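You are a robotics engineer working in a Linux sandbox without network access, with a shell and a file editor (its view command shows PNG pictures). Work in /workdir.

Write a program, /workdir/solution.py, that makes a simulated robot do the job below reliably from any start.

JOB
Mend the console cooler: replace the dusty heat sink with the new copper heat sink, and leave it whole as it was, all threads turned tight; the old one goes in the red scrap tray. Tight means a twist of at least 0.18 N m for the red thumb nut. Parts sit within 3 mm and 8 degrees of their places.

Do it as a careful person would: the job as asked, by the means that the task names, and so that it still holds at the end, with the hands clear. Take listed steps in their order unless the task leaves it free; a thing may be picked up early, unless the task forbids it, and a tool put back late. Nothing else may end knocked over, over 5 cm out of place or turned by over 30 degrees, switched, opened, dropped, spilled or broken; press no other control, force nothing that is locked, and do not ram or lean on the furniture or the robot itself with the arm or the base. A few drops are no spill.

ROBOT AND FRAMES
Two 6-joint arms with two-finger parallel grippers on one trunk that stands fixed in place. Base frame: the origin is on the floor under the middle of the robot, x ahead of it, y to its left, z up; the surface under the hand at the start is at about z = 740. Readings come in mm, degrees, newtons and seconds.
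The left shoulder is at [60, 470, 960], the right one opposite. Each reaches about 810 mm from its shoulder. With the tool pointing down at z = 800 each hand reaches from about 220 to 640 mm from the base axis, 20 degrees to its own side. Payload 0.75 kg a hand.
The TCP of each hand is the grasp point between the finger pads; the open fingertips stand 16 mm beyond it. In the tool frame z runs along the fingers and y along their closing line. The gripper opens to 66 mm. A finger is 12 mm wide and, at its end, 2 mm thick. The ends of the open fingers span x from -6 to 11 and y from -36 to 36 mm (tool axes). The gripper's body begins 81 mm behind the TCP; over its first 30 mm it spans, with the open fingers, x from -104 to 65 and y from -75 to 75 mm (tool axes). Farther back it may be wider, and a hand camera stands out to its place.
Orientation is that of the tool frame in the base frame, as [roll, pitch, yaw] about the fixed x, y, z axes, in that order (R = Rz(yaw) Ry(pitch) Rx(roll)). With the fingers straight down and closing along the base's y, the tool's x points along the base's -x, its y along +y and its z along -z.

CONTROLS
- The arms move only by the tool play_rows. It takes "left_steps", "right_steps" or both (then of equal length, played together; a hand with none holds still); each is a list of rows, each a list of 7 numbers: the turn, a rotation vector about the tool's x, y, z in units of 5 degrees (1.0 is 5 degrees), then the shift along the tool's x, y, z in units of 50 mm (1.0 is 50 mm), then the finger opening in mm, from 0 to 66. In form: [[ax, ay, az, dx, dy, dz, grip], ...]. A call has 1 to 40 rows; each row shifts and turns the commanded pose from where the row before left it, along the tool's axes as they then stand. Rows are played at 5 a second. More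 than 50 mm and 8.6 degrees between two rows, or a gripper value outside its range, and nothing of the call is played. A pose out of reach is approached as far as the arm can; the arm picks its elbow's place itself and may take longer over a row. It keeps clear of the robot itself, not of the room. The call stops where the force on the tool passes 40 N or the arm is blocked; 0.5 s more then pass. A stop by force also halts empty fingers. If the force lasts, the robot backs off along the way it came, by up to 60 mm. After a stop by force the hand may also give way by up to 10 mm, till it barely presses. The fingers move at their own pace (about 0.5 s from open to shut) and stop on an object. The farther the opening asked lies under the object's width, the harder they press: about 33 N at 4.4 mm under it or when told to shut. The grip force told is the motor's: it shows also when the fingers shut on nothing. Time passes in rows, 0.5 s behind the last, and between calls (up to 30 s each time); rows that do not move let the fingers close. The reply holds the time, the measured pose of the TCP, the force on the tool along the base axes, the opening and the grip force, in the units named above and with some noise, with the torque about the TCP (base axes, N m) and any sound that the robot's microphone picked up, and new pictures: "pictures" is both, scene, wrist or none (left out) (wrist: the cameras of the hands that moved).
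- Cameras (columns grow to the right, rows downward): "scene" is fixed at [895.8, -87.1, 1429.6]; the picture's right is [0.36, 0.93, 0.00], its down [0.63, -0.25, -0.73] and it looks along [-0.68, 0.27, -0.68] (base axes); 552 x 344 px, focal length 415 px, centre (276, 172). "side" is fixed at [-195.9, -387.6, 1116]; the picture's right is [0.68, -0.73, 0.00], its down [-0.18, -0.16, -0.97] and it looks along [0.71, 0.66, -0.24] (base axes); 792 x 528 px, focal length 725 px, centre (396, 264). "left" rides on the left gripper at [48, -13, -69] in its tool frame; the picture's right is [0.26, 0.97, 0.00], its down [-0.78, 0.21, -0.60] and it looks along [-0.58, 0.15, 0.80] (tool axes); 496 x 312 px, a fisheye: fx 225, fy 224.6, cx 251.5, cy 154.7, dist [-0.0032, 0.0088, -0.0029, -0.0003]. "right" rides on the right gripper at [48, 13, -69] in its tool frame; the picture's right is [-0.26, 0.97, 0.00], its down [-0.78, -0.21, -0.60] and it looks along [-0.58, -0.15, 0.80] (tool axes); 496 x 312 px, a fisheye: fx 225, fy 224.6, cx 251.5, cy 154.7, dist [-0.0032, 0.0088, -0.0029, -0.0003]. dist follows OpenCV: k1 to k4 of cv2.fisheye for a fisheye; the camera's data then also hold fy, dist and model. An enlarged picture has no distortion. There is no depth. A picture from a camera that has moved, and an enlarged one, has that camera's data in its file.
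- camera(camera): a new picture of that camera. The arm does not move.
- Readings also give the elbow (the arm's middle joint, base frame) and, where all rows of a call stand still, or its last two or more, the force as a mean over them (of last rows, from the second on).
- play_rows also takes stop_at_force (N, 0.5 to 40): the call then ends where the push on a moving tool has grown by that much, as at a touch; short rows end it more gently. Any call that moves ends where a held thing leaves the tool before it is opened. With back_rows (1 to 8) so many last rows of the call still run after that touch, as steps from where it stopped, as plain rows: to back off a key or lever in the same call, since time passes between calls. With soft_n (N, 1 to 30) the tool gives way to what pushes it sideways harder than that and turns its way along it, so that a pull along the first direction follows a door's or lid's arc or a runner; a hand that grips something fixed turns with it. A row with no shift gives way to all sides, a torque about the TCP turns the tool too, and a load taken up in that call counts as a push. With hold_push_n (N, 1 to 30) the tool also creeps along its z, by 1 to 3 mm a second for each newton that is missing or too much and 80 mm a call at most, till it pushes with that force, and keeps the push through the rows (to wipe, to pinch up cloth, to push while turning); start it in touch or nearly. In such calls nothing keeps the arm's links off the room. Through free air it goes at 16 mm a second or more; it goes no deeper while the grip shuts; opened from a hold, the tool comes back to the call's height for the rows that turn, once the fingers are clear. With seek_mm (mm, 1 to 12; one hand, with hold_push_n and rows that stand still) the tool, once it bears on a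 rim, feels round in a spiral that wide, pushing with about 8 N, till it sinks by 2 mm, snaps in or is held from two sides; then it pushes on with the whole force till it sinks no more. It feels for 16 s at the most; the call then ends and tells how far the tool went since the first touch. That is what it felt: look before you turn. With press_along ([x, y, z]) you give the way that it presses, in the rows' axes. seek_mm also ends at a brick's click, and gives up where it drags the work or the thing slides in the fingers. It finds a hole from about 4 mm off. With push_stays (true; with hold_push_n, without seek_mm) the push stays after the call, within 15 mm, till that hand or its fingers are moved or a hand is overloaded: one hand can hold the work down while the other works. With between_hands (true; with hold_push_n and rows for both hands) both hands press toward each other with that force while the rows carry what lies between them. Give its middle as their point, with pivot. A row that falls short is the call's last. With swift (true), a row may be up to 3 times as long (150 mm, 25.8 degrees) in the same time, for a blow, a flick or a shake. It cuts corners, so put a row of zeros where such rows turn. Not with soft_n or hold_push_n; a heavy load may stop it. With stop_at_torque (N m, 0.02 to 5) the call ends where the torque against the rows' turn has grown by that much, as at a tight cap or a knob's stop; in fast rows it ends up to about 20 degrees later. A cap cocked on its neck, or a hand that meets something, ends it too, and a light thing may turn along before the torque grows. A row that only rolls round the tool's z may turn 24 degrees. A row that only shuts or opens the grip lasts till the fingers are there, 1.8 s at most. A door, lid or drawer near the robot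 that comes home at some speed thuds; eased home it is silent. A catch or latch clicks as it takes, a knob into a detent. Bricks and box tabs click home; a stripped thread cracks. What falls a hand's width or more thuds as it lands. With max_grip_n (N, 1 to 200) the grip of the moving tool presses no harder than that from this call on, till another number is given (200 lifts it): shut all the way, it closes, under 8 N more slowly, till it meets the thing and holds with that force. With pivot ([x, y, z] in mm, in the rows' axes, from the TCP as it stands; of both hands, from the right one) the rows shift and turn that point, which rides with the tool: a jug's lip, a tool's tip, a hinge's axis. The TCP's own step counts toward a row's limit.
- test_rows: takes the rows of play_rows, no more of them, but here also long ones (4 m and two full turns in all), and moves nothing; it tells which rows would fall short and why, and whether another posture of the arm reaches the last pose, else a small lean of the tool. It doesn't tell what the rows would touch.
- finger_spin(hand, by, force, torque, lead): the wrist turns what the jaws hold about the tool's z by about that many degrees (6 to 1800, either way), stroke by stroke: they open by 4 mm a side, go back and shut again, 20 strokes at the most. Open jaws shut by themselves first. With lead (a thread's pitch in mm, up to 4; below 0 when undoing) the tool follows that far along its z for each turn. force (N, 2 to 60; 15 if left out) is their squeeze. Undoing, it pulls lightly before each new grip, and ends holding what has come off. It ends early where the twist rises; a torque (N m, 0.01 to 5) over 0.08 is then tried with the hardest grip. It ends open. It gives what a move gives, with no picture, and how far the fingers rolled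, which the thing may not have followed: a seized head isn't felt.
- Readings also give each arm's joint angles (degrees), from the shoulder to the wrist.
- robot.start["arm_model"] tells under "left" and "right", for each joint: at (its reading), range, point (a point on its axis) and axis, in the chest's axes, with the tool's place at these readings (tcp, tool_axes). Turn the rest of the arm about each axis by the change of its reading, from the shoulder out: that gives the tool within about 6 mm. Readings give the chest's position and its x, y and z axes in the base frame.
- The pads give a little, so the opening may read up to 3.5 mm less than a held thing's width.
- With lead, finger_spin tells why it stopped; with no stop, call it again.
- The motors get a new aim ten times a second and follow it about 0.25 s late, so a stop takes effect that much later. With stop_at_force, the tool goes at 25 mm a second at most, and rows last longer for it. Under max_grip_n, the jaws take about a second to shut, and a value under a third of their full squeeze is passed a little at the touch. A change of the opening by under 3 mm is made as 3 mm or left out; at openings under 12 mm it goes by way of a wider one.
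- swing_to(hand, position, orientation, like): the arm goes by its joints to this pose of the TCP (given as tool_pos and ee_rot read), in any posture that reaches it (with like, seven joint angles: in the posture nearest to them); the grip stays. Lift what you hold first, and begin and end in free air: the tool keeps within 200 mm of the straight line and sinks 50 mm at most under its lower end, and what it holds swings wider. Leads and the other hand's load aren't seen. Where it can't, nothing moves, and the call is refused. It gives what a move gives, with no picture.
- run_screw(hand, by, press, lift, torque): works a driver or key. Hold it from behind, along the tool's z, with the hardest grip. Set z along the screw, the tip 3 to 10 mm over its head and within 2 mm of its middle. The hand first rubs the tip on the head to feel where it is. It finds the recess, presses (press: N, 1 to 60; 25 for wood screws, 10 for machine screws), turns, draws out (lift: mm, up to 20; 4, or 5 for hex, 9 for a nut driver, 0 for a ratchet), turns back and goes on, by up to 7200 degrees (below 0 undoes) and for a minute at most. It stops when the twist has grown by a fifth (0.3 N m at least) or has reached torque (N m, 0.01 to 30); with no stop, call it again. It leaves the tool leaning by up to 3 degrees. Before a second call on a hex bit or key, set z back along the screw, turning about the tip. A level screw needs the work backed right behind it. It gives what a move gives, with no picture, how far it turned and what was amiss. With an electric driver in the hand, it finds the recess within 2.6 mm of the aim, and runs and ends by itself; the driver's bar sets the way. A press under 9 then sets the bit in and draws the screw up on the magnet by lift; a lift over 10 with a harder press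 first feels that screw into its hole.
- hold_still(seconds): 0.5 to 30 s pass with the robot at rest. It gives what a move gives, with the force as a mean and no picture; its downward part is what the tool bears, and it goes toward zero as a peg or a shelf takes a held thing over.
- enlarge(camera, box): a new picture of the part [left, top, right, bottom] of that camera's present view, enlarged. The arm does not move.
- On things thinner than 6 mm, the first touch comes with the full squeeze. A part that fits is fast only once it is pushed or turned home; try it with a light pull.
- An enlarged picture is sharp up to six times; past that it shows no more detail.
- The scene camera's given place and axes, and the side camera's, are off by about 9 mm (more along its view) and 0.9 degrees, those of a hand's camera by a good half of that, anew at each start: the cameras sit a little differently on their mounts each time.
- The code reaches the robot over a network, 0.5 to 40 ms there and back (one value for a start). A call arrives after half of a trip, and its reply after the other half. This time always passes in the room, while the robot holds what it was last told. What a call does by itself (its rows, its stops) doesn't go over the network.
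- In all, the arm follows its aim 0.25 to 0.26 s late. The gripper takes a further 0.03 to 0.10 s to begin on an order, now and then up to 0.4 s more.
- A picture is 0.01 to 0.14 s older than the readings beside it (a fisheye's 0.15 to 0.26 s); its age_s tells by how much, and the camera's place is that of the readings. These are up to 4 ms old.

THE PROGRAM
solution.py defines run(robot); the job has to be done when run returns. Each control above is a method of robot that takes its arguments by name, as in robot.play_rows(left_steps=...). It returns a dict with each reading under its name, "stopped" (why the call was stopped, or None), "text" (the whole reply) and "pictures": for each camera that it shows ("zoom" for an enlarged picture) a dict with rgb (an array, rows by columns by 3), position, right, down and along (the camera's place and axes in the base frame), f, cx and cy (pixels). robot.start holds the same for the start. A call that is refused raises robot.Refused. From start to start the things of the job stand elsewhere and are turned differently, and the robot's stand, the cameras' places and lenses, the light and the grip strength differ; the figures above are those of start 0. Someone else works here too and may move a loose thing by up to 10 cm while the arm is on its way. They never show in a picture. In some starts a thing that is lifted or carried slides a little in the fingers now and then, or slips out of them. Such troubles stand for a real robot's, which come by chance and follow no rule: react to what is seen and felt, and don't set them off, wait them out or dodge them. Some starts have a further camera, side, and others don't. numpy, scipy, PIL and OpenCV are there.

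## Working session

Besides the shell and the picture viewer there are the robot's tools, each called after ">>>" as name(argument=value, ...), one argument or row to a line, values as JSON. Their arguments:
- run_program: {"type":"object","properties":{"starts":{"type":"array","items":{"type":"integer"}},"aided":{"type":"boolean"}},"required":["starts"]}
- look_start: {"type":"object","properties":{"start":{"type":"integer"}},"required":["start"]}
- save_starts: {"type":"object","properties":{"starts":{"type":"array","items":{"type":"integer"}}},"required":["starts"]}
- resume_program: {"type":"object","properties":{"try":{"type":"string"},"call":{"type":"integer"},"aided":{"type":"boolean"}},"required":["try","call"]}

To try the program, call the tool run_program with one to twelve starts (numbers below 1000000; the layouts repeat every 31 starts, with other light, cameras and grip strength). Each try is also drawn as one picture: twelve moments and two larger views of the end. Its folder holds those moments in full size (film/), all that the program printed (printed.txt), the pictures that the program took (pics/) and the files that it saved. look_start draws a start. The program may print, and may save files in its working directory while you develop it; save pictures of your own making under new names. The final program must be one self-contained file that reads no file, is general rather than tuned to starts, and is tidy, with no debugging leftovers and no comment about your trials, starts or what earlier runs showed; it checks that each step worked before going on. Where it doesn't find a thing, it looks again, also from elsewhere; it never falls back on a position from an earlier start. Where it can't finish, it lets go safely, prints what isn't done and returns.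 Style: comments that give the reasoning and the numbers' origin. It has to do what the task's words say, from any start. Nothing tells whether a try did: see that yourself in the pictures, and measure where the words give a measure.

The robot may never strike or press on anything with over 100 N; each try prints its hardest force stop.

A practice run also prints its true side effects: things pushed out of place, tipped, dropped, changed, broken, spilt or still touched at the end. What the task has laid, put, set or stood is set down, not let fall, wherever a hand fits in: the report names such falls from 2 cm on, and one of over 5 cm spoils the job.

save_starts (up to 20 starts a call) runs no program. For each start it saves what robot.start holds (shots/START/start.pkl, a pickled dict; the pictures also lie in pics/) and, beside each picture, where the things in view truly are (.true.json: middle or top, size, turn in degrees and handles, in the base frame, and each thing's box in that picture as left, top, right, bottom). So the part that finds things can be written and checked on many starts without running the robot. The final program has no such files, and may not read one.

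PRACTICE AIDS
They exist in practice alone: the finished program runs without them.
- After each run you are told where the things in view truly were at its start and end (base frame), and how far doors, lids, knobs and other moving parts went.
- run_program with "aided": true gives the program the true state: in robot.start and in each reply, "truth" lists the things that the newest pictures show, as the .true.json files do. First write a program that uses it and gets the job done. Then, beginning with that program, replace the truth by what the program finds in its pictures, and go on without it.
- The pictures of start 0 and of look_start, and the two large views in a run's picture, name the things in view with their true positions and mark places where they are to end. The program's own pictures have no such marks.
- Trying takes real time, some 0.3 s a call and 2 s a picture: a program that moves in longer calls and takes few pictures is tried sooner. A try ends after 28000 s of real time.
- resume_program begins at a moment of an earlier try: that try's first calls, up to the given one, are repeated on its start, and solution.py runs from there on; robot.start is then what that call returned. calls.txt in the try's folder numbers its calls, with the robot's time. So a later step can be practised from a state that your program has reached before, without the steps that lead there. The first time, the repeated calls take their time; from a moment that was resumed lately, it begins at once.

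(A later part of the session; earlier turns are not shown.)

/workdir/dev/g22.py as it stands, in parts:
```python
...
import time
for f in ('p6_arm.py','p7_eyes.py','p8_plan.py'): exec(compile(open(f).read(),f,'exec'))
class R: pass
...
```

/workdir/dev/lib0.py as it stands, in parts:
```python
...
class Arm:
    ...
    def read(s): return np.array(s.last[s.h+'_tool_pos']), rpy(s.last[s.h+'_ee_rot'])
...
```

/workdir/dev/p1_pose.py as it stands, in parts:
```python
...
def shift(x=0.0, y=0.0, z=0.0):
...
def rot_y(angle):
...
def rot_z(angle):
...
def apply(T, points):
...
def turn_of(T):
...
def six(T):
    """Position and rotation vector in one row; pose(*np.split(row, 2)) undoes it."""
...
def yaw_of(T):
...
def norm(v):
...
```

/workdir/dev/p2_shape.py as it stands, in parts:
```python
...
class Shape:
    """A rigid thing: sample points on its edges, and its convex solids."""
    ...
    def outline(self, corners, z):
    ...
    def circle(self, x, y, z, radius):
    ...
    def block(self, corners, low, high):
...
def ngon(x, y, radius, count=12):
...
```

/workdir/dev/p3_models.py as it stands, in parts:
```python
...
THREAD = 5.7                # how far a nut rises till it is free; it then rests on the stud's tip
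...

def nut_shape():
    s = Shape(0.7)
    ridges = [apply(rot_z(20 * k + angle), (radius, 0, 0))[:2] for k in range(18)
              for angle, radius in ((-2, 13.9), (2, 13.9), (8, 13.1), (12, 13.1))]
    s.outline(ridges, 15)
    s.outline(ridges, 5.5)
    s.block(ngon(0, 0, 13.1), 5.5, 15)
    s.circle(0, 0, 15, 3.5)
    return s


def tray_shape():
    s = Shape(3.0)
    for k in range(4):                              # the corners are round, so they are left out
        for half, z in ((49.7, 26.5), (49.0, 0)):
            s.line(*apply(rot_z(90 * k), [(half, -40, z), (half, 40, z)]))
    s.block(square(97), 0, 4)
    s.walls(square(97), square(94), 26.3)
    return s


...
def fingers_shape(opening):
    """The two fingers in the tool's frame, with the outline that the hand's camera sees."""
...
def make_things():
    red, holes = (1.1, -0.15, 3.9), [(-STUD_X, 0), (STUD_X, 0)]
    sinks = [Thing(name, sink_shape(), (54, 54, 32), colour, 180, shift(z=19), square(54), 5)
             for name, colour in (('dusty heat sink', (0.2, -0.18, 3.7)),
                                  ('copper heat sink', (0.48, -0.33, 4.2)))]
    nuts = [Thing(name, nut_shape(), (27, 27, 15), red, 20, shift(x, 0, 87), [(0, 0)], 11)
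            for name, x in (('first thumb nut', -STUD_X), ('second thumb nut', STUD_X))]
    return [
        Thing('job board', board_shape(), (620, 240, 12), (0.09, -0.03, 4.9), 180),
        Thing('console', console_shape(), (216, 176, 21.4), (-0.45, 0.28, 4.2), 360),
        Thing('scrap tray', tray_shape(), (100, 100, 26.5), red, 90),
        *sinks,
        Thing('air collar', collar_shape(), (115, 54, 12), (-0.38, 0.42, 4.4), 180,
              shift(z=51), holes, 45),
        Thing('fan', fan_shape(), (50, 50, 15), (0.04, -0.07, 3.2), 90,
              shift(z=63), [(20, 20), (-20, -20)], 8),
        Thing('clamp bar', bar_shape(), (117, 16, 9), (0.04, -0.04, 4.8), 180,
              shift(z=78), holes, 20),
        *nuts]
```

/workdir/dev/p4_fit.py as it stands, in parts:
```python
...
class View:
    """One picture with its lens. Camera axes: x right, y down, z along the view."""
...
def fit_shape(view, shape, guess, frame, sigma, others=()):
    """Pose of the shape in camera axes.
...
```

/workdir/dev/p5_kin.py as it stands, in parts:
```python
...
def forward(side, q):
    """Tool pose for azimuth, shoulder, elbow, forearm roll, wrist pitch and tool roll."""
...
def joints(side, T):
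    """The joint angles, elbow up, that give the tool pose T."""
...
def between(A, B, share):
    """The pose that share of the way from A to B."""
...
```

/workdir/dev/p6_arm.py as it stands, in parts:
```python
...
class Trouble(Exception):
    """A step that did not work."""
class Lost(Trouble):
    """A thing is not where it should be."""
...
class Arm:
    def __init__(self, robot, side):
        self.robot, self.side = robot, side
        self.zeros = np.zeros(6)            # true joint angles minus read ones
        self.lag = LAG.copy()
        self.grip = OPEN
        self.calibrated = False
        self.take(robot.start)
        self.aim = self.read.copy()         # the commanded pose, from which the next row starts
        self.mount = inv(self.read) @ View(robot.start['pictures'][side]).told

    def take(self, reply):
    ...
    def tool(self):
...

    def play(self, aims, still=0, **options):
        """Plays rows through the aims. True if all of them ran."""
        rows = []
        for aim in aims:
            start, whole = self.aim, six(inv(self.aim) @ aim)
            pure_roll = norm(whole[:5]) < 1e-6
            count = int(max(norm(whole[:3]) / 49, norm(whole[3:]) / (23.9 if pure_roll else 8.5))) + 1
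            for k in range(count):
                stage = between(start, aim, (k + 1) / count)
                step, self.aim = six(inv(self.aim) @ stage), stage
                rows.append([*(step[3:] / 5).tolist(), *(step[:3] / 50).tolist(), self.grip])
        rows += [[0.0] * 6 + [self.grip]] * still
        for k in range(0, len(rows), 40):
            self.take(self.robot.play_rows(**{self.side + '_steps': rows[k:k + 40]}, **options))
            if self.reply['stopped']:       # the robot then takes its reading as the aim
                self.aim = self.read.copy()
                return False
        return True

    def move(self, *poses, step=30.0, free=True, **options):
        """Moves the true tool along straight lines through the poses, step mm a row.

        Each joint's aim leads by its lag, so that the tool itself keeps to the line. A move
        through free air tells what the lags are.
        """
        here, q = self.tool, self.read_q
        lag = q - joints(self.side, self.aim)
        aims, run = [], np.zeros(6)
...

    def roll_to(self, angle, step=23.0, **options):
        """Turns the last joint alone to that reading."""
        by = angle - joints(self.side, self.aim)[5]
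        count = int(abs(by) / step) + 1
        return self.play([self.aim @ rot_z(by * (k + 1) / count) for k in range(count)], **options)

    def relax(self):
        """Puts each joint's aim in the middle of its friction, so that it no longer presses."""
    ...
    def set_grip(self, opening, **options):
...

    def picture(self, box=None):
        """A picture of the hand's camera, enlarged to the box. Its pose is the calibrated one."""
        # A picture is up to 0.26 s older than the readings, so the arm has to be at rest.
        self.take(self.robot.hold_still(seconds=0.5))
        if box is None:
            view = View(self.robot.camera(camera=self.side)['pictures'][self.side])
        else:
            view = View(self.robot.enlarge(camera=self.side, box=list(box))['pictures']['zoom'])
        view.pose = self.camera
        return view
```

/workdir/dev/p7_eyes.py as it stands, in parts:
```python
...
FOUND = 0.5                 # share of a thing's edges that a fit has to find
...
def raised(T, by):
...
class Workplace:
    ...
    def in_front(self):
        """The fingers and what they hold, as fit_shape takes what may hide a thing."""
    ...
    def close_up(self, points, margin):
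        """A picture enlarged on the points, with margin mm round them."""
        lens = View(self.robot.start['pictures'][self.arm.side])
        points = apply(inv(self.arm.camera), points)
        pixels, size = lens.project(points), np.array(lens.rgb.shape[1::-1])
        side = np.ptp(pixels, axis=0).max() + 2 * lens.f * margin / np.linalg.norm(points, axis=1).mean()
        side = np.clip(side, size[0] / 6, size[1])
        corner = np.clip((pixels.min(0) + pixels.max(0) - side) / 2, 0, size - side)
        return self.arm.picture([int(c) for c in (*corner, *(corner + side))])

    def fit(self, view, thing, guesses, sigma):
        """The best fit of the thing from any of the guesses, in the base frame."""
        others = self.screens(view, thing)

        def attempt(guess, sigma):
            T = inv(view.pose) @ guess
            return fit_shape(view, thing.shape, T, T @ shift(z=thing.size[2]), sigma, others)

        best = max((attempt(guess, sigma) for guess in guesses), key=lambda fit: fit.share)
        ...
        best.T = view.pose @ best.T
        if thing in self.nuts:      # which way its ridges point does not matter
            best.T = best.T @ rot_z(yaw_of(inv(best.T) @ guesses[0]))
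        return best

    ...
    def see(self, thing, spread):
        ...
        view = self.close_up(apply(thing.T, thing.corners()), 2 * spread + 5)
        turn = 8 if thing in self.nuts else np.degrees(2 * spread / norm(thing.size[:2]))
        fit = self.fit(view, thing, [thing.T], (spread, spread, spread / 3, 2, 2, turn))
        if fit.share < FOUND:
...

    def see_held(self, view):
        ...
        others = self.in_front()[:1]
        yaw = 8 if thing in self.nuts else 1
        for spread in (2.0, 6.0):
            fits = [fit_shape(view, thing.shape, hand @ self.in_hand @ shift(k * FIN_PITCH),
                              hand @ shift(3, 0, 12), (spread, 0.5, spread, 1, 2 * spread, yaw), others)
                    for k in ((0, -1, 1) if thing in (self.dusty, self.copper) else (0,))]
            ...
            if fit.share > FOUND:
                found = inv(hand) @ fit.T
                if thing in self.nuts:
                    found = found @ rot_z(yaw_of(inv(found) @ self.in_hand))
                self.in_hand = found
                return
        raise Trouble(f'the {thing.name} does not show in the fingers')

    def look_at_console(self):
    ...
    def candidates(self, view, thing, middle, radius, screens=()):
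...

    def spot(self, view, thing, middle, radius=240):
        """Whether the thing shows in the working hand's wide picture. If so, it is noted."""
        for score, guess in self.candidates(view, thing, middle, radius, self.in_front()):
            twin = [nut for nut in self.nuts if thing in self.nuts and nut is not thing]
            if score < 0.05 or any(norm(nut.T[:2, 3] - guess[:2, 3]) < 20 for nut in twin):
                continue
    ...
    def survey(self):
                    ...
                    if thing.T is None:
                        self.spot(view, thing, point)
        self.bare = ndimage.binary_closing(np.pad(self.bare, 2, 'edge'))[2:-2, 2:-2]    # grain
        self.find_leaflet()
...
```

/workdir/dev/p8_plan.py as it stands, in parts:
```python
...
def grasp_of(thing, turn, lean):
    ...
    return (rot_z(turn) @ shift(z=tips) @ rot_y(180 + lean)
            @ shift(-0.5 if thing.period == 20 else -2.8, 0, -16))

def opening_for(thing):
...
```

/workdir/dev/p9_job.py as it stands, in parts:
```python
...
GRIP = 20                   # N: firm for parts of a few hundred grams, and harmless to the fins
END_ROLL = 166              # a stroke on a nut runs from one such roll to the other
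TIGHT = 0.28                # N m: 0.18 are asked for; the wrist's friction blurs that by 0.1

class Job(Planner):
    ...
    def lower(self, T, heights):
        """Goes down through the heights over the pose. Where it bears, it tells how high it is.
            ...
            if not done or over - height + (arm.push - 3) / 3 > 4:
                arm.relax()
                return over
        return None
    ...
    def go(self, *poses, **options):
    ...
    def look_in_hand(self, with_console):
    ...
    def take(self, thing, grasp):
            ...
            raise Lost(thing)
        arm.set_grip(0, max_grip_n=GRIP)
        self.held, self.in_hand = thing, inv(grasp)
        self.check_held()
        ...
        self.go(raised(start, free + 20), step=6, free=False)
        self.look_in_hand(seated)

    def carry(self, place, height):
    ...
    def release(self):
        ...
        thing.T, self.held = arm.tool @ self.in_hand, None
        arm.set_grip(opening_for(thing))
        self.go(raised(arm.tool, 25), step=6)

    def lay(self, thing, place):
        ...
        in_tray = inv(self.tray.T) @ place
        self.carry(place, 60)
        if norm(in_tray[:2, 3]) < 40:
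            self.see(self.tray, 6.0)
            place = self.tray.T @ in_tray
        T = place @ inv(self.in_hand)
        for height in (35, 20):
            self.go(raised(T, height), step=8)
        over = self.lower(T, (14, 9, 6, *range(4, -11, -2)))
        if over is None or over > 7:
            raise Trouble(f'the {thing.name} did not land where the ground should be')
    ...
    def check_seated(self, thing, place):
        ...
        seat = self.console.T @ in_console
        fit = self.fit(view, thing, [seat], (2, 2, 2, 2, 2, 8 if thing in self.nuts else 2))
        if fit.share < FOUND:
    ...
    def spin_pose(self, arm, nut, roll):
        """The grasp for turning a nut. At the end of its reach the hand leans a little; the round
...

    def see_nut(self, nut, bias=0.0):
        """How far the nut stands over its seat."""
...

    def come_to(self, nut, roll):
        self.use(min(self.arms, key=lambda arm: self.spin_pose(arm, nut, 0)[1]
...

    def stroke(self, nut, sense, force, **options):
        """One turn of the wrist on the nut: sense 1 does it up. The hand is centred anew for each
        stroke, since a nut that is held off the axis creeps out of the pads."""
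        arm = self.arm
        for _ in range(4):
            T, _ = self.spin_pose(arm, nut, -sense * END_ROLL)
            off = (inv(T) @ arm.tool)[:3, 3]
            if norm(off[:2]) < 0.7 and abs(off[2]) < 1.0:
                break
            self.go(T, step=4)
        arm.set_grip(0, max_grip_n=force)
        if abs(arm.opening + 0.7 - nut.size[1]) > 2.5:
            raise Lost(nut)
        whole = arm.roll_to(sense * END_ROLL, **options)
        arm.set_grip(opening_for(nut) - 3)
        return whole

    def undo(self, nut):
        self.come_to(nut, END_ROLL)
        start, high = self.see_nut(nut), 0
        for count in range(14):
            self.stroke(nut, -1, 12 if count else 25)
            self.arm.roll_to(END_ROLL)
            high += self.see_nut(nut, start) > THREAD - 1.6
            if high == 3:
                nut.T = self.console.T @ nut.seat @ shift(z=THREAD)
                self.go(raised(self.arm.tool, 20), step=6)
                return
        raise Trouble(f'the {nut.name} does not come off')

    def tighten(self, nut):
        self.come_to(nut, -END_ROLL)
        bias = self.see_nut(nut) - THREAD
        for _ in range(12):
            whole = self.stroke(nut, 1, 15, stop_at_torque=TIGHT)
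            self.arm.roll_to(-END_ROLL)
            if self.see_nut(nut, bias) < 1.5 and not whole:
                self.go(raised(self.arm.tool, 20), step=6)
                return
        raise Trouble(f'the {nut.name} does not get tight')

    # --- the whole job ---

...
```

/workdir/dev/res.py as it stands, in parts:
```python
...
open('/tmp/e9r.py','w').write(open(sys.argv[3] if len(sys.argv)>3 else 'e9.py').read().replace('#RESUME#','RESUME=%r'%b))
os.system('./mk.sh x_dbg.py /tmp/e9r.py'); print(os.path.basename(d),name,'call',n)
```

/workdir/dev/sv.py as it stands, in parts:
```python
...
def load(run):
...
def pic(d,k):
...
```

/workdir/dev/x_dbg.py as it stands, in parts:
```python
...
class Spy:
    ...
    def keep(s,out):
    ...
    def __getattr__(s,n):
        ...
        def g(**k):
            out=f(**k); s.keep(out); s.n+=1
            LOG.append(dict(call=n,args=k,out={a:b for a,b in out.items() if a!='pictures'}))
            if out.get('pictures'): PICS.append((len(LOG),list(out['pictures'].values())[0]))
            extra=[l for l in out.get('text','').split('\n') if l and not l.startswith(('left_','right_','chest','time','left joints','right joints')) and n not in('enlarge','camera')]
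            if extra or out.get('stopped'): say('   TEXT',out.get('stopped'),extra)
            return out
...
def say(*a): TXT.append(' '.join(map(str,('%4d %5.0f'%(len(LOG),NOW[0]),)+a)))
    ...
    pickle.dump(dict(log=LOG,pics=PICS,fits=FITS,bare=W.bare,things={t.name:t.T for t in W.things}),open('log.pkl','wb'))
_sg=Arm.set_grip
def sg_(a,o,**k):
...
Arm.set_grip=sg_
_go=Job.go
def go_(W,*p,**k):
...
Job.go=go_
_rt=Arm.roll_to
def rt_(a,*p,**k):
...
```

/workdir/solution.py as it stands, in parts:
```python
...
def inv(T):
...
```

View /tmp/m.png

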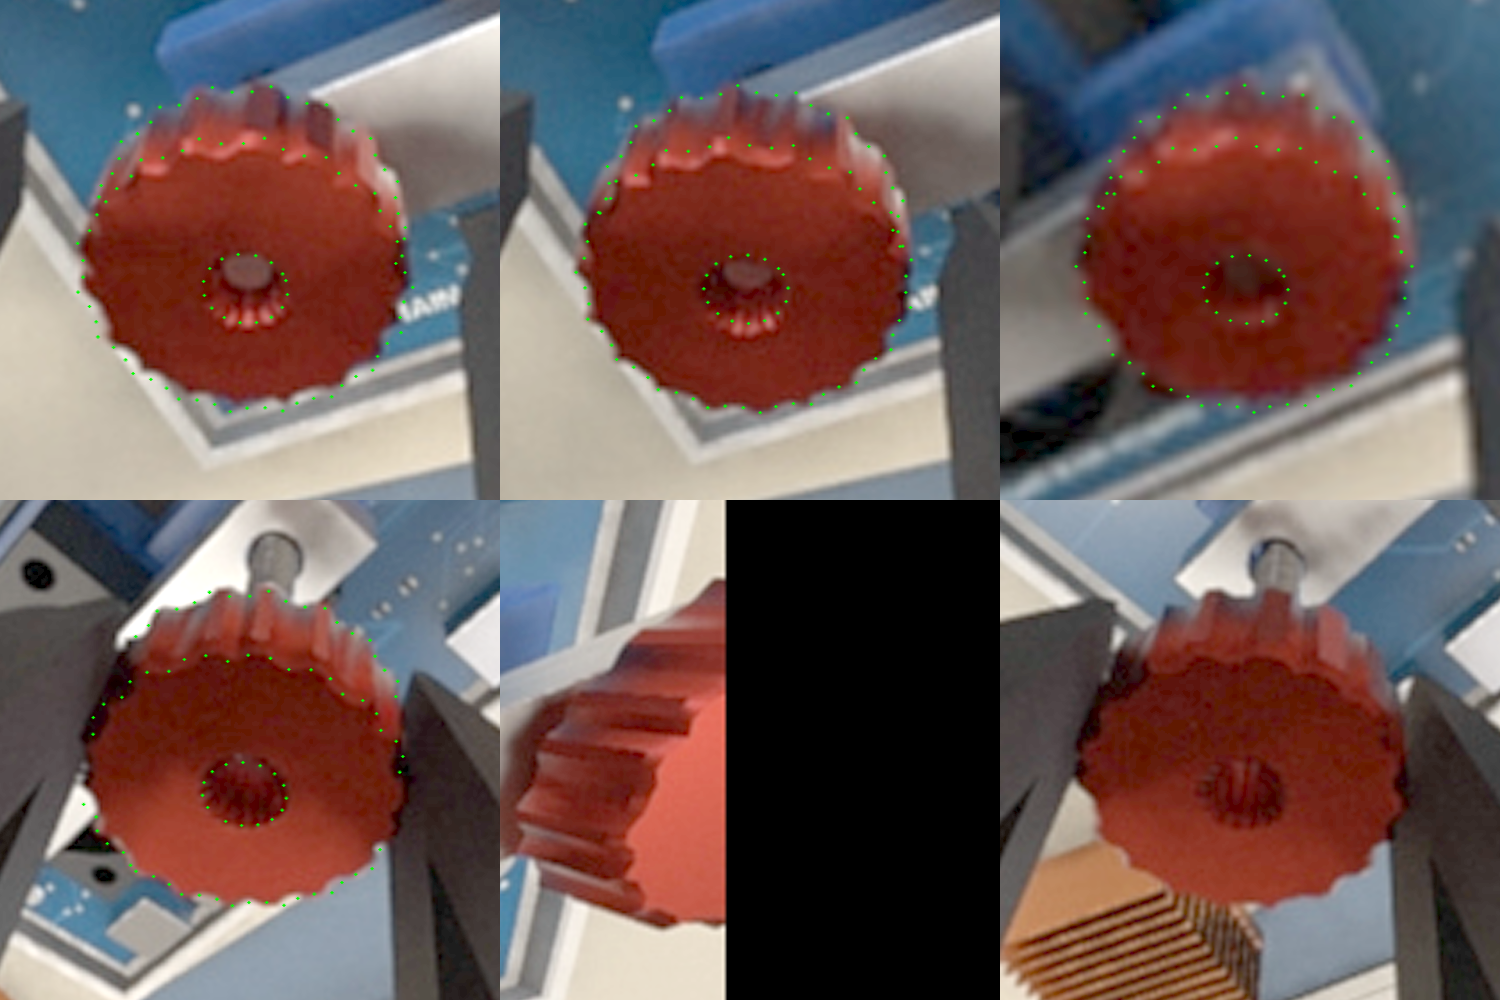

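```bash
cd /workdir/dev; cat > h12.py <<'E'
from sv import *
d=load('018'); D=[]
for k,true in ((21,0),(22,.92),(23,1.84),(24,2.77),(25,3.69),(26,4.6),(29,5.7),(30,5.7),(35,.92),(37,2.77),(32,None),(43,None)):
    f=[f for f in d['fits'] if f['pic']==k and ('nut' in f['name'] or f['name']=='held')][0]
    D.append((View(pic(d,k)),f,[(fingers_shape(f['opening']),inv(f['mount']),1.5)],true))
def mk(N=18,R=13.9,r=13.1,w=.1,v=.1,low=5.5,hole=3.5,top=15,bev=0):
    s=Shape(.7); P=360/N
    def ring(b): return [apply(rot_z(P*(k+a)),(q-b,0,0))[:2] for k in range(N) for a,q in ((-w,R),(w,R),(.5-v,r),(.5+v,r))]
    s.outline(ring(bev),top); s.outline(ring(0),low); s.block(ngon(0,0,r-bev),low,top); s.circle(0,0,top,hole); return s
def test(**k):
    s=mk(**k); sh=[]; z=[]; tl=[]
    for v,f,o,true in D:
        G=f['T']
        if true is None: G=shift(*G[:3,3])@shift(*-inv(f['mount'])[:3,3])@inv(f['mount'])@rot_y(180)
        B=max((fit_shape(v,s,G@rot_z(a),G@shift(z=15),(1,1,1.5,.3,.3,5) if true is not None else (1,1,1.5,4,4,5),o) for a in (0,10)),key=lambda b:b.share); sh.append(B.share)
        if true is not None: z.append((f['pose']@B.T)[2,3]-839-true)
        else: tl.append(turn_of(B.T@inv(G))[:2])
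    print(k,'%.3f'%np.mean(sh),np.round(z,1),np.round(tl,1).ravel()); return np.mean(sh)
if __name__=='__main__':
    for N in (14,15,16,17,18,20): test(N=N)
E
python3 h12.py
```

```text
{'N': 14} 0.564 [ 0.1 -1.6 -1.7 -1.9 -2.2 -2.6 -1.6 -1.4 -2.5 -2.5] [ 4.4 -4.5  6.   6.5]
{'N': 15} 0.562 [ 0.1 -2.3 -1.3 -2.2 -1.7 -2.5 -1.2 -1.1 -2.5 -2.7] [ 4.7  4.3  4.2 -2.3]
{'N': 16} 0.566 [-1.4 -1.4 -1.6 -2.7 -1.5 -3.1 -0.9 -1.3 -2.6 -2.8] [ 3.9 -2.9  5.   1.1]
{'N': 17} 0.577 [ 0.7 -3.  -1.9 -2.5 -2.3 -2.1 -2.5 -2.  -1.8 -2.1] [4.2 6.  4.3 9.3]
{'N': 18} 0.617 [ 0.3 -1.9 -1.7 -1.8 -2.  -1.8 -1.6 -1.4 -2.9 -2.8] [4.2 4.4 4.7 2.4]
{'N': 20} 0.560 [-1.6  0.3 -2.1 -1.8 -3.  -2.8 -2.1 -2.1 -2.1 -2.2] [5.3 0.3 5.8 2.9]
```

```bash
cd /workdir/dev; cat > h13.py <<'E'
from h12 import *
p=dict(R=13.7,r=12.8,w=.1,v=.1,low=5.5,hole=3.5,bev=.2); st=dict(R=.15,r=.2,w=.06,v=.06,low=.7,hole=.15,bev=.15)
import io,contextlib
def T(p):
    with contextlib.redirect_stdout(io.StringIO()) as o: s=test(**p)
    return s,o.getvalue()
best,txt=T(p)
for it in range(3):
    for k in p:
        for sg in (1,-1):
            q=dict(p); q[k]=round(p[k]+sg*st[k],2)
            if q[k]<0.01: continue
            s,t=T(q)
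            if s>best: best,txt,p=s,t,q; break
    print(txt)
E
python3 h13.py
```

```text
{'R': 13.55, 'r': 13.0, 'w': 0.16, 'v': 0.04, 'low': 6.2, 'hole': 3.35, 'bev': 0.05} 0.640 [-0.3 -0.7 -0.4 -0.8 -0.9 -0.9 -0.4 -0.2 -2.  -1.8] [ 4.7  0.7 -1.1  3. ]

{'R': 13.55, 'r': 13.2, 'w': 0.16, 'v': 0.1, 'low': 6.2, 'hole': 3.2, 'bev': 0.05} 0.657 [-0.4 -0.9 -0.6 -1.1 -1.1 -1.1 -0.6 -0.4 -2.3 -2.2] [-1.7  4.1 -0.5  2.1]

{'R': 13.55, 'r': 13.2, 'w': 0.16, 'v': 0.1, 'low': 6.2, 'hole': 3.05, 'bev': 0.05} 0.668 [-0.4 -0.9 -0.6 -1.1 -1.1 -1.1 -0.5 -0.4 -2.3 -1.4] [-1.9  4.2 -0.8  2.5]
```

```bash
cd /workdir/dev; cat > h13.py <<'E'
import h12
from h12 import *
def mk(R=13.3,R2=13.3,low=6,hole=3.2):
    s=Shape(.7); s.circle(0,0,15,R); s.circle(0,0,low,R2); s.block(ngon(0,0,R-.2,24),low,15); s.circle(0,0,15,hole); return s
h12.mk=mk
for k in (dict(),dict(R=13.15),dict(R=13.45),dict(R2=13.6),dict(hole=3.0),dict(hole=3.4),dict(low=5),dict(low=7)): test(**k)
E
python3 h13.py
```

```text
{} 0.622 [-0.1 -0.9 -0.2 -1.  -0.8 -1.1 -0.1  0.1 -2.2 -2.2] [ 4.4 -2.3 -0.6 -0.7]
{'R': 13.15} 0.619 [ 0.3 -0.5  0.1 -0.6 -0.3 -0.8  0.5  0.5 -1.8 -1.6] [ 3.8 -2.3  4.4 -0.4]
{'R': 13.45} 0.623 [-0.6 -1.4 -0.6 -1.3 -1.2 -1.5 -0.5 -0.7 -1.6 -1.7] [ 5.1 -2.3  0.2  6.8]
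{'R2': 13.6} 0.620 [-0.4 -1.3 -0.7 -1.3 -1.1 -1.5 -0.2 -0.3 -2.1 -2.2] [ 3.5 -2.2  4.6  5.7]
{'hole': 3.0} 0.633 [-0.1 -0.9 -0.2 -0.9 -0.9 -1.1  0.   0.1 -1.2 -1.3] [-2.6  7.9 -0.3  5.3]
{'hole': 3.4} 0.612 [-0.2 -0.9 -0.3 -1.  -0.7 -1.  -0.1  0.  -2.2 -2.1] [ 4.5 -2.   5.4 -0. ]
{'low': 5} 0.612 [-0.2 -1.2 -0.5 -1.2 -1.9 -1.6  0.  -0.2 -2.5 -2.2] [ 3.8 -1.9  4.5  5.8]
{'low': 7} 0.620 [ 0.1 -0.6  0.1 -0.6 -0.2 -0.5  0.1  0.2 -1.9 -1.2] [-1.2  6.9  0.3  6.9]
```

```bash
cd /workdir/dev; python3 - <<'E'
def sub(f,*pairs):
    s=open(f).read()
    for a,b in zip(pairs[::2],pairs[1::2]):
        assert s.count(a)==1,(f,s.count(a),a)
        s=s.replace(a,b)
    open(f,'w').write(s)
open('ed.py','w').write('''def sub(f,*pairs):
    s=open(f).read()
    for a,b in zip(pairs[::2],pairs[1::2]):
        assert s.count(a)==1,(f,s.count(a),a)
        s=s.replace(a,b)
    open(f,'w').write(s)
def cut(f,a,b,new):
    s=open(f).read(); i=s.index(a); j=s.index(b,i) if b else len(s)
    open(f,'w').write(s[:i]+new+s[j:])
''')
exec(open('ed.py').read())
cut('p3_models.py','def nut_shape','def tray_shape','''def nut_shape():
    """Its ridges stand only 0.3 mm off the mean circle, so it is taken as round."""
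    s = Shape(0.7)
    for z, radius in ((15, 13.2), (6.5, 13.2), (15, 3.05)):
        s.circle(0, 0, z, radius)
    s.block(ngon(0, 0, 13.0, 24), 6.5, 15)
    return s


''')
sub('p3_models.py','red, 20, shift','red, 1, shift')
sub('p8_plan.py','thing.period == 20','thing.period == 1')
sub('p7_eyes.py','''        if thing in self.nuts:      # which way its ridges point does not matter
            best.T = best.T @ rot_z(yaw_of(inv(best.T) @ guesses[0]))
''','',
"        turn = 8 if thing in self.nuts else np.degrees(2 * spread / norm(thing.size[:2]))\n","        turn = np.degrees(2 * spread / norm(thing.size[:2]))\n",
'''        yaw = 8 if thing in self.nuts else 1
        for spread in (2.0, 6.0):
''','''        for spread in (2.0, 6.0):
            pitch = spread * (0.3 if thing in self.nuts else 2)     # a nut's tilt hardly shows
''',"(spread, 0.5, spread, 1, 2 * spread, yaw)","(spread, 0.5, spread, 0.5, pitch, 1)",
'''                found = inv(hand) @ fit.T
                if thing in self.nuts:
                    found = found @ rot_z(yaw_of(inv(found) @ self.in_hand))
                self.in_hand = found
''','''                self.in_hand = inv(hand) @ fit.T
''',"lens = View(self.robot.start['pictures'][self.arm.side])","lens = self.arm.lens",
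'''        for score, guess in self.candidates(view, thing, middle, radius, self.in_front()):
''','''        for score, guess in self.candidates(view, thing, middle, radius, self.in_front()):
''',"def spot(self, view, thing, middle, radius=240):","def spot(self, view, thing, middle, radius=240, least=0.05):","if score < 0.05 or","if score < least or",
"self.spot(view, thing, point)\n","self.spot(view, thing, point, least=0.12)\n")
sub('p6_arm.py',"        self.mount = inv(self.read) @ View(robot.start['pictures'][side]).told\n","        self.lens = View(robot.start['pictures'][side])\n        self.mount = inv(self.read) @ self.lens.told\n")
cut('p6_arm.py','    def play(','    def move(','''    def play(self, aims, **options):
        """Plays rows through the aims: poses, or numbers that set the grip. True if all ran."""
        rows = []
        for aim in aims:
            if np.isscalar(aim):
                self.grip = float(aim)
                rows.append([0.0] * 6 + [self.grip])
                continue
            start, whole = self.aim, six(inv(self.aim) @ aim)
            pure_roll = norm(whole[:5]) < 1e-6
            count = int(max(norm(whole[:3]) / 49, norm(whole[3:]) / (23.9 if pure_roll else 8.5))) + 1
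            for k in range(count):
                stage = between(start, aim, (k + 1) / count)
                step, self.aim = six(inv(self.aim) @ stage), stage
                rows.append([*(step[3:] / 5).tolist(), *(step[:3] / 50).tolist(), self.grip])
        for k in range(0, len(rows), 40):
            self.take(self.robot.play_rows(**{self.side + '_steps': rows[k:k + 40]}, **options))
            if self.reply['stopped']:       # the robot then takes its reading as the aim
                self.aim = self.read.copy()
                return False
        return True

''')
cut('p6_arm.py','    def roll_to(','    def picture(','''    def rolls(self, start, end, step=23.8):
        """Aims that turn the last joint alone from one reading to the other."""
        base = self.aim @ rot_z(-joints(self.side, self.aim)[5])
        return [base @ rot_z(angle)
                for angle in np.linspace(start, end, int(abs(end - start) / step) + 2)[1:]]

    def slack(self):
        """The aim that leaves each joint in the middle of its friction, pressing on nothing."""
        return forward(self.side, self.read_q - self.lag.mean(0))

''')
sub('p9_job.py',"                arm.relax()\n","                arm.play([arm.slack()])\n",
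"        arm.set_grip(0, max_grip_n=GRIP)\n","        arm.play([arm.slack(), 0, 0], max_grip_n=GRIP)\n",
"        self.look_in_hand(seated)\n","",
"        arm.set_grip(opening_for(thing))\n","        arm.play([opening_for(thing)])\n",
"        self.carry(place, 60)\n","        self.carry(place, 60)\n        self.look_in_hand(False)\n",
'''        for height in (35, 20):
            self.go(raised(T, height), step=8)
        over = self.lower(T, (14, 9, 6, *range(4, -11, -2)))
''','''        self.go(raised(T, 25), step=8)
        over = self.lower(T, (12, 5, *range(2, -11, -3)))
''',"(2, 2, 2, 2, 2, 8 if thing in self.nuts else 2)","(2, 2, 2) + (0.5 if thing in self.nuts else 2,) * 3")
cut('p9_job.py','    def see_nut(','    def come_to(','''    def see_nut(self, nut):
        """How far the nut stands over its seat, to about a millimetre."""
        view = self.look_at_console()
        seat = self.console.T @ nut.seat
        fit = self.fit(view, nut, [nut.T], (1, 1, 2, 0.3, 0.3, 1))
        if fit.share < FOUND - 0.1:
            raise Lost(nut)
        rise = (inv(seat) @ fit.T)[2, 3]
        nut.T = seat @ shift(z=np.clip(rise, 0, THREAD))
        return rise

''')
cut('p9_job.py','    def stroke(','    # --- the whole job','''    def stroke(self, nut, sense, force, **options):
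        """One turn of the wrist on the nut: sense 1 does it up. The hand is centred anew for each
        stroke, since a nut that is held off the axis creeps out of the pads."""
        arm, start = self.arm, -sense * END_ROLL
        for _ in range(4):
            T, _ = self.spin_pose(arm, nut, start)
            off = (inv(T) @ arm.tool)[:3, 3]
            if norm(off[:2]) < 0.8 and abs(off[2]) < 1.5:
                break
            self.go(T, step=4)
        arm.play([arm.slack(), 0, 0], max_grip_n=force)
        if abs(arm.opening + 0.7 - nut.size[1]) > 2.5:
            raise Lost(nut)
        whole = arm.play(arm.rolls(start, -start), **options)
        turned = arm.read_q[5] - start
        arm.play([opening_for(nut) - 5, *arm.rolls(arm.read_q[5], start)])
        rise = (inv(self.console.T @ nut.seat) @ nut.T)[2, 3] - turned / 360 * PITCH
        nut.T = self.console.T @ nut.seat @ shift(z=np.clip(rise, 0, THREAD))
        return whole

    def undo(self, nut):
        self.come_to(nut, END_ROLL)
        for count in range(1, 15):
            self.stroke(nut, -1, 25 if count == 1 else 12)
            if count in (1, 4):
                self.see_nut(nut)
            if count >= 7 and self.see_nut(nut) > THREAD - 1.5:
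                nut.T = self.console.T @ nut.seat @ shift(z=THREAD)
                self.go(raised(self.arm.tool, 20), step=6)
                return
        raise Trouble(f'the {nut.name} does not come off')

    def tighten(self, nut):
        self.come_to(nut, -END_ROLL)
        for _ in range(12):
            whole = self.stroke(nut, 1, 15, stop_at_torque=TIGHT)
            if self.see_nut(nut) < 1.5 and not whole:
                self.go(raised(self.arm.tool, 20), step=6)
                return
        raise Trouble(f'the {nut.name} does not get tight')

''')
sub('p9_job.py',"TIGHT = 0.28","PITCH = 1.0                 # of the studs' thread\nTIGHT = 0.28")
cut('x_dbg.py','_sg=Arm.set_grip','_go=Job.go','''_pl=Arm.play
def pl_(a,aims,**k):
    r=_pl(a,aims,**k)
    if 'max_grip_n' in k: say('  grip %.1f'%a.opening,a.reply[a.side+'_gripper_force'],a.reply[a.side+'_force'],a.tool[:3,3].round(1))
    elif a.grip==0 and len(aims)>8 and abs(a.read_q[5])>160 or 'stop_at_torque' in k: say('  rolled to %.0f'%a.read_q[5],a.opening,a.reply[a.side+'_wrist_torque'],a.reply[a.side+'_force'],a.tool[:3,3].round(1))
    return r
Arm.play=pl_
''')
cut('x_dbg.py','_rt=Arm.roll_to',None,'')
sub('x_dbg.py',"out=f(**k); s.keep(out); s.n+=1","w0=time.time(); out=f(**k); s.keep(out); s.n+=1","LOG.append(dict(call=n,","LOG.append(dict(wall=time.time()-w0,call=n,",
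"'left joints','right joints'","'left joints allow','right joints allow'","if extra or out.get('stopped')","extra=[e for e in extra if 'joints allow' not in e]\n            if extra or out.get('stopped')")
E
./mk.sh x_dbg.py e9.py
```

```text
1675 ../solution.py
```

>>> run_program(
  starts=[0],
  aided=true,
)

```text
start 0: the program ran to its end; ended at 625 s after 441 calls; force stops 0; side effects: none; picture: runs/019_start0/film.png
truly, at the start (base frame, mm): open games console middle [369.0, 101.0, 801.0], turned -86.0 degrees; copper heat sink middle [449.0, -75.0, 768.0], turned -17.0 degrees; blue air collar middle [374.0, 102.0, 813.0], turned -86.0 degrees; processor fan middle [374.0, 102.0, 822.0], turned -86.0 degrees; clamp bar middle [374.0, 102.0, 834.0], turned -86.0 degrees; red thumb nut middle [371.0, 149.0, 846.0], turned -86.0 degrees; red thumb nut middle [377.0, 54.0, 846.0], turned -86.0 degrees; dusty heat sink middle [374.0, 102.0, 787.0], turned -86.0 degrees; scrap tray top [416.0, 305.0, 756.0], turned -91.0 degrees; beige job board middle [356.0, 62.0, 746.0], turned -91.0 degrees; console cooler leaflet middle [635.0, 13.0, 873.0], turned -102.0 degrees; red scrap tray middle [416.0, 305.0, 766.0], turned -91.0 degrees
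truly, at the end (base frame, mm): open games console middle [367.0, 102.0, 801.0], turned -87.0 degrees; copper heat sink middle [373.0, 102.0, 787.0], turned 93.0 degrees; blue air collar middle [373.0, 103.0, 813.0], turned -87.0 degrees; processor fan middle [373.0, 102.0, 822.0], turned -87.0 degrees; clamp bar middle [373.0, 101.0, 834.0], turned -87.0 degrees; red thumb nut middle [532.0, 211.0, 747.0], turned -35.0 degrees; red thumb nut middle [511.0, 126.0, 747.0], turned -43.0 degrees; dusty heat sink middle [416.0, 304.0, 772.0], turned -31.0 degrees; scrap tray top [416.0, 305.0, 756.0], turned -91.0 degrees; red scrap tray middle [416.0, 305.0, 766.0], turned -91.0 degrees; console cooler leaflet middle [635.0, 13.0, 873.0], turned -102.0 degrees; beige job board middle [356.0, 62.0, 746.0], turned -91.0 degrees
Trying again: the first thumb nut is not where it was
put on the first thumb nut
.py", line 1448, in transfer
    self.take(thing, grasp)
    ~~~~~~~~~^^^^^^^^^^^^^^
  File "solution.py", line 1354, in take
    self.see(thing, spread)
    ~~~~~~~~^^^^^^^^^^^^^^^
  File "solution.py", line 965, in see
    raise Lost(thing)
<run_path>.Lost: the first thumb nut is not where it was

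cpu 26.129291251
```

```bash
cd /workdir; cat > dev/tm.py <<'E'
import pickle,sys,glob,re
r=glob.glob('/workdir/runs/'+sys.argv[1]+'*')[0]; d=pickle.load(open(r+'/log.pkl','rb')); L=d['log']
st=[(int(l.split()[0]),int(l.split()[1]),l.split('STEP')[1].strip()) for l in open(r+'/log.txt') if 'STEP' in l]+[(len(L),0,'')]
for (a,t,n),(b,t2,_) in zip(st,st[1:]): print(n,b-a,'calls',t2-t,'s sim','%.0f wall'%sum(l['wall'] for l in L[a:b]),'%.0f pics'%sum(l['wall'] for l in L[a:b] if l['call'] in('camera','enlarge')))
E
python3 dev/tm.py 019; grep -v "fit p.* console 0.[7-9]" runs/019_start0/log.txt | sed -n '15,400p' | grep -v "lift miss" | cut -c1-220
```

```text
  55    96   rolled to -166 26.8 [-0.22, -0.1, -0.01] [1.0, -0.8, 0.3] [370.3 145.1 858.9]
  58   100   fit p17 first thumb nut 0.60 202 moved [ 1.1  0.8  0.2 -0.  -0.   0. ]
  58   100   rise 1.1
  60   103   grip 26.8 9.7 [3.5, -4.1, -0.2] [370.4 144.8 860.7]
  61   107   rolled to -165 26.8 [0.26, 0.02, -0.05] [1.6, -0.9, 0.4] [370.4 145.  861.6]
  64   113   grip 26.6 9.4 [-2.7, 3.1, 0.6] [370.2 145.1 860.3]
  65   117   rolled to -166 26.6 [-0.03, 0.04, 0.0] [0.4, 0.3, -0.5] [370.1 145.1 861.1]
  67   123   grip 26.6 9.9 [1.9, -2.1, 0.9] [369.5 145.4 861.2]
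  68   126   rolled to -166 26.6 [-0.28, -0.02, 0.0] [2.9, -2.4, 1.9] [370.1 145.8 861.8]
  71   131   fit p18 first thumb nut 0.61 201 moved [ 1.   0.7 -0.  -0.  -0.  -0. ]
  71   131   rise 3.9
  72   133   grip 26.8 9.8 [4.7, -4.6, 0.7] [369.4 145.6 861.4]
  73   136   rolled to -165 26.6 [-0.07, -0.03, 0.04] [1.1, -1.3, 1.1] [369.6 146.1 862.1]
  75   142   grip 26.6 10.2 [-1.1, 2.2, -0.1] [369.6 145.7 862.2]
  76   145   rolled to -165 26.6 [0.24, 0.0, -0.08] [0.2, -1.4, -0.5] [369.9 146.  862.8]
  78   151   grip 26.6 9.5 [-0.2, 1.7, 0.5] [370.6 145.1 862.8]
  79   154   rolled to -165 26.6 [0.19, 0.17, 0.0] [3.5, -4.4, -0.5] [370.2 144.6 863.2]
  82   159   fit p19 first thumb nut 0.61 202 moved [ 1.   1.1  0.7  0.  -0.1 -0. ]
  82   159   rise 6.4
  83   161 STEP take off the first thumb nut
  83   161   plan first thumb nut left lean 0 [528. 209. 740.] 164 True
  91   174   lower None 2:2.3(-0.2,-0.1)2 0:0.9(0.3,-0.3)4
  92   175   grip 26.6 17.9 [7.5, -8.0, 0.1] [370.7 144.1 864.5]
  99   185   held p21 first thumb nut 0.59 174 moved [-1.7 -1.  -0.4  0.2 -0.2 -0. ]
 106   194   lower 0.3 12:11.4(-0.7,-1.0)2 5:6.1(2.7,-1.7)3 2:2.3(-1.3,0.7)1 -1:0.7(4.0,-1.8)2 -4:0.3(4.4,-2.0)8 -7:0.3(4.4,-2.0)-1
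 108   196 STEP undo the second thumb nut
 119   208   grip 26.2 23.1 [2.3, -2.9, 0.2] [377.7  48.3 858.9]
 120   211   rolled to -165 26.4 [0.22, 0.27, 0.0] [8.7, -10.9, 2.0] [376.8  47.7 859.3]
 123   216   fit p23 second thumb nut 0.68 203 moved [ 0.6  1.1 -0.3 -0.  -0.  -0. ]
 123   216   rise 0.6
 128   221   grip 26.8 9.2 [7.8, -11.5, 0.8] [376.   49.8 856.2]
 129   225   rolled to -165 26.6 [-0.17, -0.13, -0.05] [-2.9, 3.8, -0.4] [375.6  49.7 857.6]
 132   231   grip 26.6 9.7 [1.6, -2.7, 0.4] [376.3  49.2 859.3]
 133   235   rolled to -165 26.6 [0.06, -0.14, -0.07] [-2.2, 3.6, 0.0] [376.1  49.  859.8]
 136   241   grip 26.6 9.9 [1.8, -2.8, 0.7] [376.1  49.1 860.4]
 137   244   rolled to -165 26.6 [0.1, 0.09, 0.0] [-2.0, 2.2, 0.1] [376.   48.9 861.3]
 140   249   fit p24 second thumb nut 0.63 202 moved [ 0.6  1.  -0.3 -0.  -0.  -0. ]
 140   249   rise 3.1
 142   252   grip 26.6 10.0 [-3.3, 4.1, 0.6] [375.5  50.  861.8]
 143   255   rolled to -165 26.6 [-0.18, -0.13, -0.03] [-3.1, 5.5, -0.3] [375.8  49.8 862.3]
 149   264   grip 26.8 10.1 [4.6, -4.5, 0.6] [375.2  50.1 861.6]
 150   267   rolled to -165 26.6 [0.01, -0.2, -0.04] [2.3, -2.6, 1.6] [375.7  50.2 862. ]
 153   274   grip 26.8 10.3 [6.8, -8.6, 0.6] [375.   50.2 861.7]
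 154   277   rolled to -165 26.8 [-0.1, -0.11, -0.05] [-1.7, 2.8, 0.5] [374.1  50.6 862.3]
 157   282   fit p25 second thumb nut 0.67 203 moved [ 0.3  0.4 -0.6  0.1 -0.1  0. ]
 157   282   rise 5.1
 158   284 STEP take off the second thumb nut
 158   284   plan second thumb nut left lean 0 [510. 122. 740.] 164 True
 166   296   lower None 2:2.6(0.8,0.2)-2 0:1.7(0.5,0.2)4
 167   298   grip 27.0 19.5 [-0.6, 1.7, 0.0] [374.7  49.2 865.3]
 174   308   held p27 second thumb nut 0.55 180 moved [-1.2 -0.4 -1.   0.1 -0.4  0. ]
 181   316   lower -0.0 12:11.7(0.3,0.7)3 5:4.6(-0.3,-0.7)2 2:4.4(-0.0,-1.4)2 -1:0.6(1.4,-0.4)4 -4:-0.0(1.4,-0.1)8 -7:-0.1(1.3,-0.2)-1
 183   318 STEP take off the clamp bar
 183   318   plan clamp bar left lean 0 [389. 412. 740.] -1 True
 191   330   lower None 2:3.5(0.1,0.3)3 0:0.8(-0.4,0.8)1
 192   332   grip 15.2 17.2 [3.1, -4.4, 1.0] [372.   96.6 848.7]
 200   342   held p29 clamp bar 0.89 166 moved [ 1.7  0.1 -0.3  0.  -0.2  0.2]
 207   351   lower -0.4 12:12.3(-0.0,-0.6)4 5:5.7(-0.0,-0.9)4 2:1.9(-0.5,-0.0)3 -1:-0.2(-0.2,-0.2)8 -4:-0.4(-0.1,-0.2)14 -7:-0.1(-1.5,-0.6)-3
 209   353 STEP take off the fan
 209   353   plan fan left lean 0 [501. 426. 740.] -91 True
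 217   364   lower None 2:2.8(0.2,1.0)1 0:0.6(0.6,0.5)4
 218   366   grip 49.2 17.8 [6.5, -8.2, 0.7] [372.9  95.8 834.4]
 225   375   held p31 fan 0.82 336 moved [ 1.5  0.1 -1.5 -0.1  0.   0.3]
 232   383   lower -0.6 12:12.4(-1.2,-1.4)4 5:5.3(-1.8,-0.9)3 2:0.7(-2.7,-0.7)3 -1:-0.1(-1.4,-1.1)6 -4:-0.6(-1.0,-1.1)11 -7:-0.6(-0.7,-1.1)-1
 234   385 STEP take off the air collar
 234   385   plan air collar left lean 0 [547. 321. 740.] -91 True
 242   396   lower None 2:2.4(0.1,0.7)3 0:-0.9(-1.3,1.0)1
 243   397   grip 53.2 18.1 [6.5, -7.7, 0.0] [370.7  95.1 820.6]
 252   408   held p33 air collar 0.75 407 moved [-0.   0.1  0.5 -0.1 -0.3 -0.2]
 259   416   lower -0.6 12:11.6(0.6,-2.1)3 5:5.5(1.0,-2.1)3 2:0.9(0.7,-1.8)2 -1:0.8(1.9,-2.2)-3 -4:-0.6(2.0,-2.1)9 -7:-0.6(1.7,-2.7)-1
 261   419 STEP put the dusty heat sink in the tray
 261   419   plan dusty heat sink left lean 0 [416. 302. 757.] -31 True
 269   429   lower None 2:3.1(1.6,1.8)3 0:-1.3(0.2,0.9)3
 270   431   grip 53.6 19.8 [-2.3, -0.2, 0.4] [371.9  95.7 807.7]
 277   438   held p35 dusty heat sink 0.81 958 moved [ 1.   0.1  0.7  0.1 -0.2 -0. ]
 279   440   fit p36 scrap tray 0.98 48 moved [ 0.1 -0.9 -0.4 -0.1 -0.7 -0. ]
 286   448   lower -1.1 12:12.7(0.3,-0.4)2 5:5.6(0.7,-1.0)2 2:2.6(0.4,-1.3)2 -1:-0.6(-0.0,-1.0)3 -4:-1.1(0.1,-0.8)6 -7:-0.9(-0.2,-1.1)-5
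 288   450 STEP fit the copper heat sink
 288   450   plan copper heat sink left lean 30 [371.  97. 771.] -87 True
 291   459   fit p37 copper heat sink 0.82 891 moved [ 1.9  0.5  0.5 -0.  -1.1 -0. ]
 294   462   fit p38 copper heat sink 0.78 890 moved [-0.1  0.2  0.2  0.2  0.4 -0. ]
 298   467   lower None 2:3.7(0.2,-1.9)2 0:1.1(0.4,-1.0)1
 299   469   grip 53.6 19.4 [-8.9, 17.9, -0.8] [437.  -78.5 790.8]
 305   479   held p39 copper heat sink 0.95 870 moved [ 1.1  0.2 -1.1  0.   0.7 -0.1]
 319   492   lower -0.9 6:6.3(-0.7,0.0)0 3:4.4(1.6,-0.9)2 1:1.9(0.3,0.2)2 -1:0.8(0.4,-0.3)2 -3:-0.7(0.5,-0.4)3 -5:-0.9(0.5,-0.3)11 -7:-0.4(0.5,-0.4)-2
 323   495   fit p40 copper heat sink 0.91 891 moved [ 0.7  0.6 -0.8  0.2  0.   0.1]
 323   495 STEP fit the air collar
 323   495   plan air collar left lean 0 [372.  97. 803.] -87 True
 326   500   fit p41 air collar 0.77 450 moved [ 0.7 -0.3 -0.6  0.4  0.3  0.2]
 329   503   fit p42 air collar 0.74 436 moved [ 0.6  0.3  0.3  0.4  0.1 -0. ]
 333   507   lower None 2:3.2(1.4,0.0)4 0:1.8(0.9,-0.5)3
 334   509   grip 53.2 19.6 [-0.9, 0.1, 0.5] [548.6 313.4 759.9]
 340   516   held p43 air collar 0.77 409 moved [-0.7  0.1 -1.7 -0.1  0.1 -0.2]
 363   539   lower -1.2 46:46.3(-0.5,0.6)3 44:44.7(0.1,-0.0)3 42:41.3(-0.2,0.1)2 40:42.3(0.4,-0.9)-3 38:37.5(0.5,0.4)1 32:33.6(0.3,-0.4)3 26:27.5(0.0,-0.5)3 20:21.5(-0.0,-0.4)4 14:14.3(0.3,-0.9)3 8:7.9(-0.2,0.3)4 3:5.5(0
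 367   543   fit p44 air collar 0.71 455 moved [ 0.6  0.9 -1.   0.2  0.1 -0. ]
 367   543 STEP fit the fan
 367   543   plan fan left lean 0 [372.  97. 815.] -87 True
 370   548   fit p45 fan 0.80 363 moved [-0.2 -0.3 -0.2  0.1  1.3 -0. ]
 373   551   fit p46 fan 0.79 363 moved [-0.1 -0.   0.1 -0.2  0.9 -0.1]
 377   555   lower None 2:1.8(0.5,0.2)4 0:0.0(0.3,0.4)3
 378   556   grip 49.2 17.6 [1.2, -0.1, 0.1] [500.4 422.3 758.4]
 384   565   held p47 fan 0.82 333 moved [ 0.2  0.2  0.   0.1  0.4 -0.1]
 398   578   lower -1.1 9:9.0(2.0,0.9)3 7:7.7(0.5,0.8)4 5:5.3(1.1,-0.4)1 3:4.7(1.2,-0.3)-3 1:0.8(0.1,1.0)1 -1:-0.3(-0.4,0.9)3 -3:-1.2(0.1,0.2)6 -5:-1.1(0.3,-0.0)12 -7:-1.2(0.3,-0.2)-2
 402   581   fit p48 fan 0.90 363 moved [-0.4  0.7 -0.8 -0.1  0.4  0.1]
 402   581 STEP fit the clamp bar
 402   581   plan clamp bar left lean 0 [372.  98. 830.] -87 True
 405   587   fit p49 clamp bar 0.96 278 moved [-0.2 -0.9  0.4 -1.2 -0.4  0.1]
 408   589   fit p50 clamp bar 0.95 197 moved [ 0.1 -0.1 -0.1  0.4  0.3 -0. ]
 412   594   lower None 2:2.7(-0.4,0.2)3 0:1.5(0.5,-0.6)3
 413   595   grip 15.2 18.9 [3.9, -1.8, -0.5] [390.5 409.7 760.9]
 419   603   held p51 clamp bar 0.83 164 moved [-1.   0.1 -1.5  0.   0.3 -0. ]
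 434   617   lower -0.3 21:20.2(0.0,0.3)0 19:19.5(0.5,-0.1)1 17:18.1(0.5,-0.4)3 15:14.4(0.3,0.2)4 13:12.4(-0.2,0.3)4 7:4.2(-0.6,0.7)2 3:1.1(0.2,-0.7)2 1:1.2(0.2,-0.6)-3 -1:-0.2(0.4,-0.7)9 -3:-0.3(0.4,-0.7)10 -5:-0.2(0.4,
 438   621   fit p52 clamp bar 0.84 199 moved [ 0.9  1.   0.   0.3  0.2 -0. ]
 438   621 STEP put on the first thumb nut
 438   621   plan first thumb nut left lean 0 [369. 145. 839.] -147 True
 441   624   fit p53 first thumb nut 0.41 202 moved [ 1.4  0.9 -2.5 -0.6 -0.1  0.1]
 441   624 Traceback (most recent call last):
  File "solution.py", line 1672, in run
    say('STEP',name); step()
                      ~~~~^^
  File "solution.py", line 1559, in <lambda>
    yield f'put on the {nut.name}', lambda: self.transfer(nut, lambda: self.seats(nut))
                                            ~~~~~~~~~~~~~^^^^^^^^^^^^^^^^^^^^^^^^^^^^^^
  File "solution.py", line 1458, in transfer
    self.recover(trouble)
    ~~~~~~~~~~~~^^^^^^^^^
  File "solution.py", line 1463, in recover
    raise trouble
  File "solution.py", line 1448, in transfer
    self.take(thing, grasp)
    ~~~~~~~~~^^^^^^^^^^^^^^
  File "solution.py", line 1354, in take
    self.see(thing, spread)
    ~~~~~~~~^^^^^^^^^^^^^^^
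  File "solution.py", line 965, in see
    raise Lost(thing)
<run_path>.Lost: the first thumb nut is not where it was
Traceback (most recent call last):
  File "/workdir/dev/tm.py", line 3, in <module>
    st=[(int(l.split()[0]),int(l.split()[1]),l.split('STEP')[1].strip()) for l in open(r+'/log.txt') if 'STEP' in l]+[(len(L),0,'')]
         ~~~^^^^^^^^^^^^^^
ValueError: invalid literal for int() with base 10: "say('STEP',name);"
```

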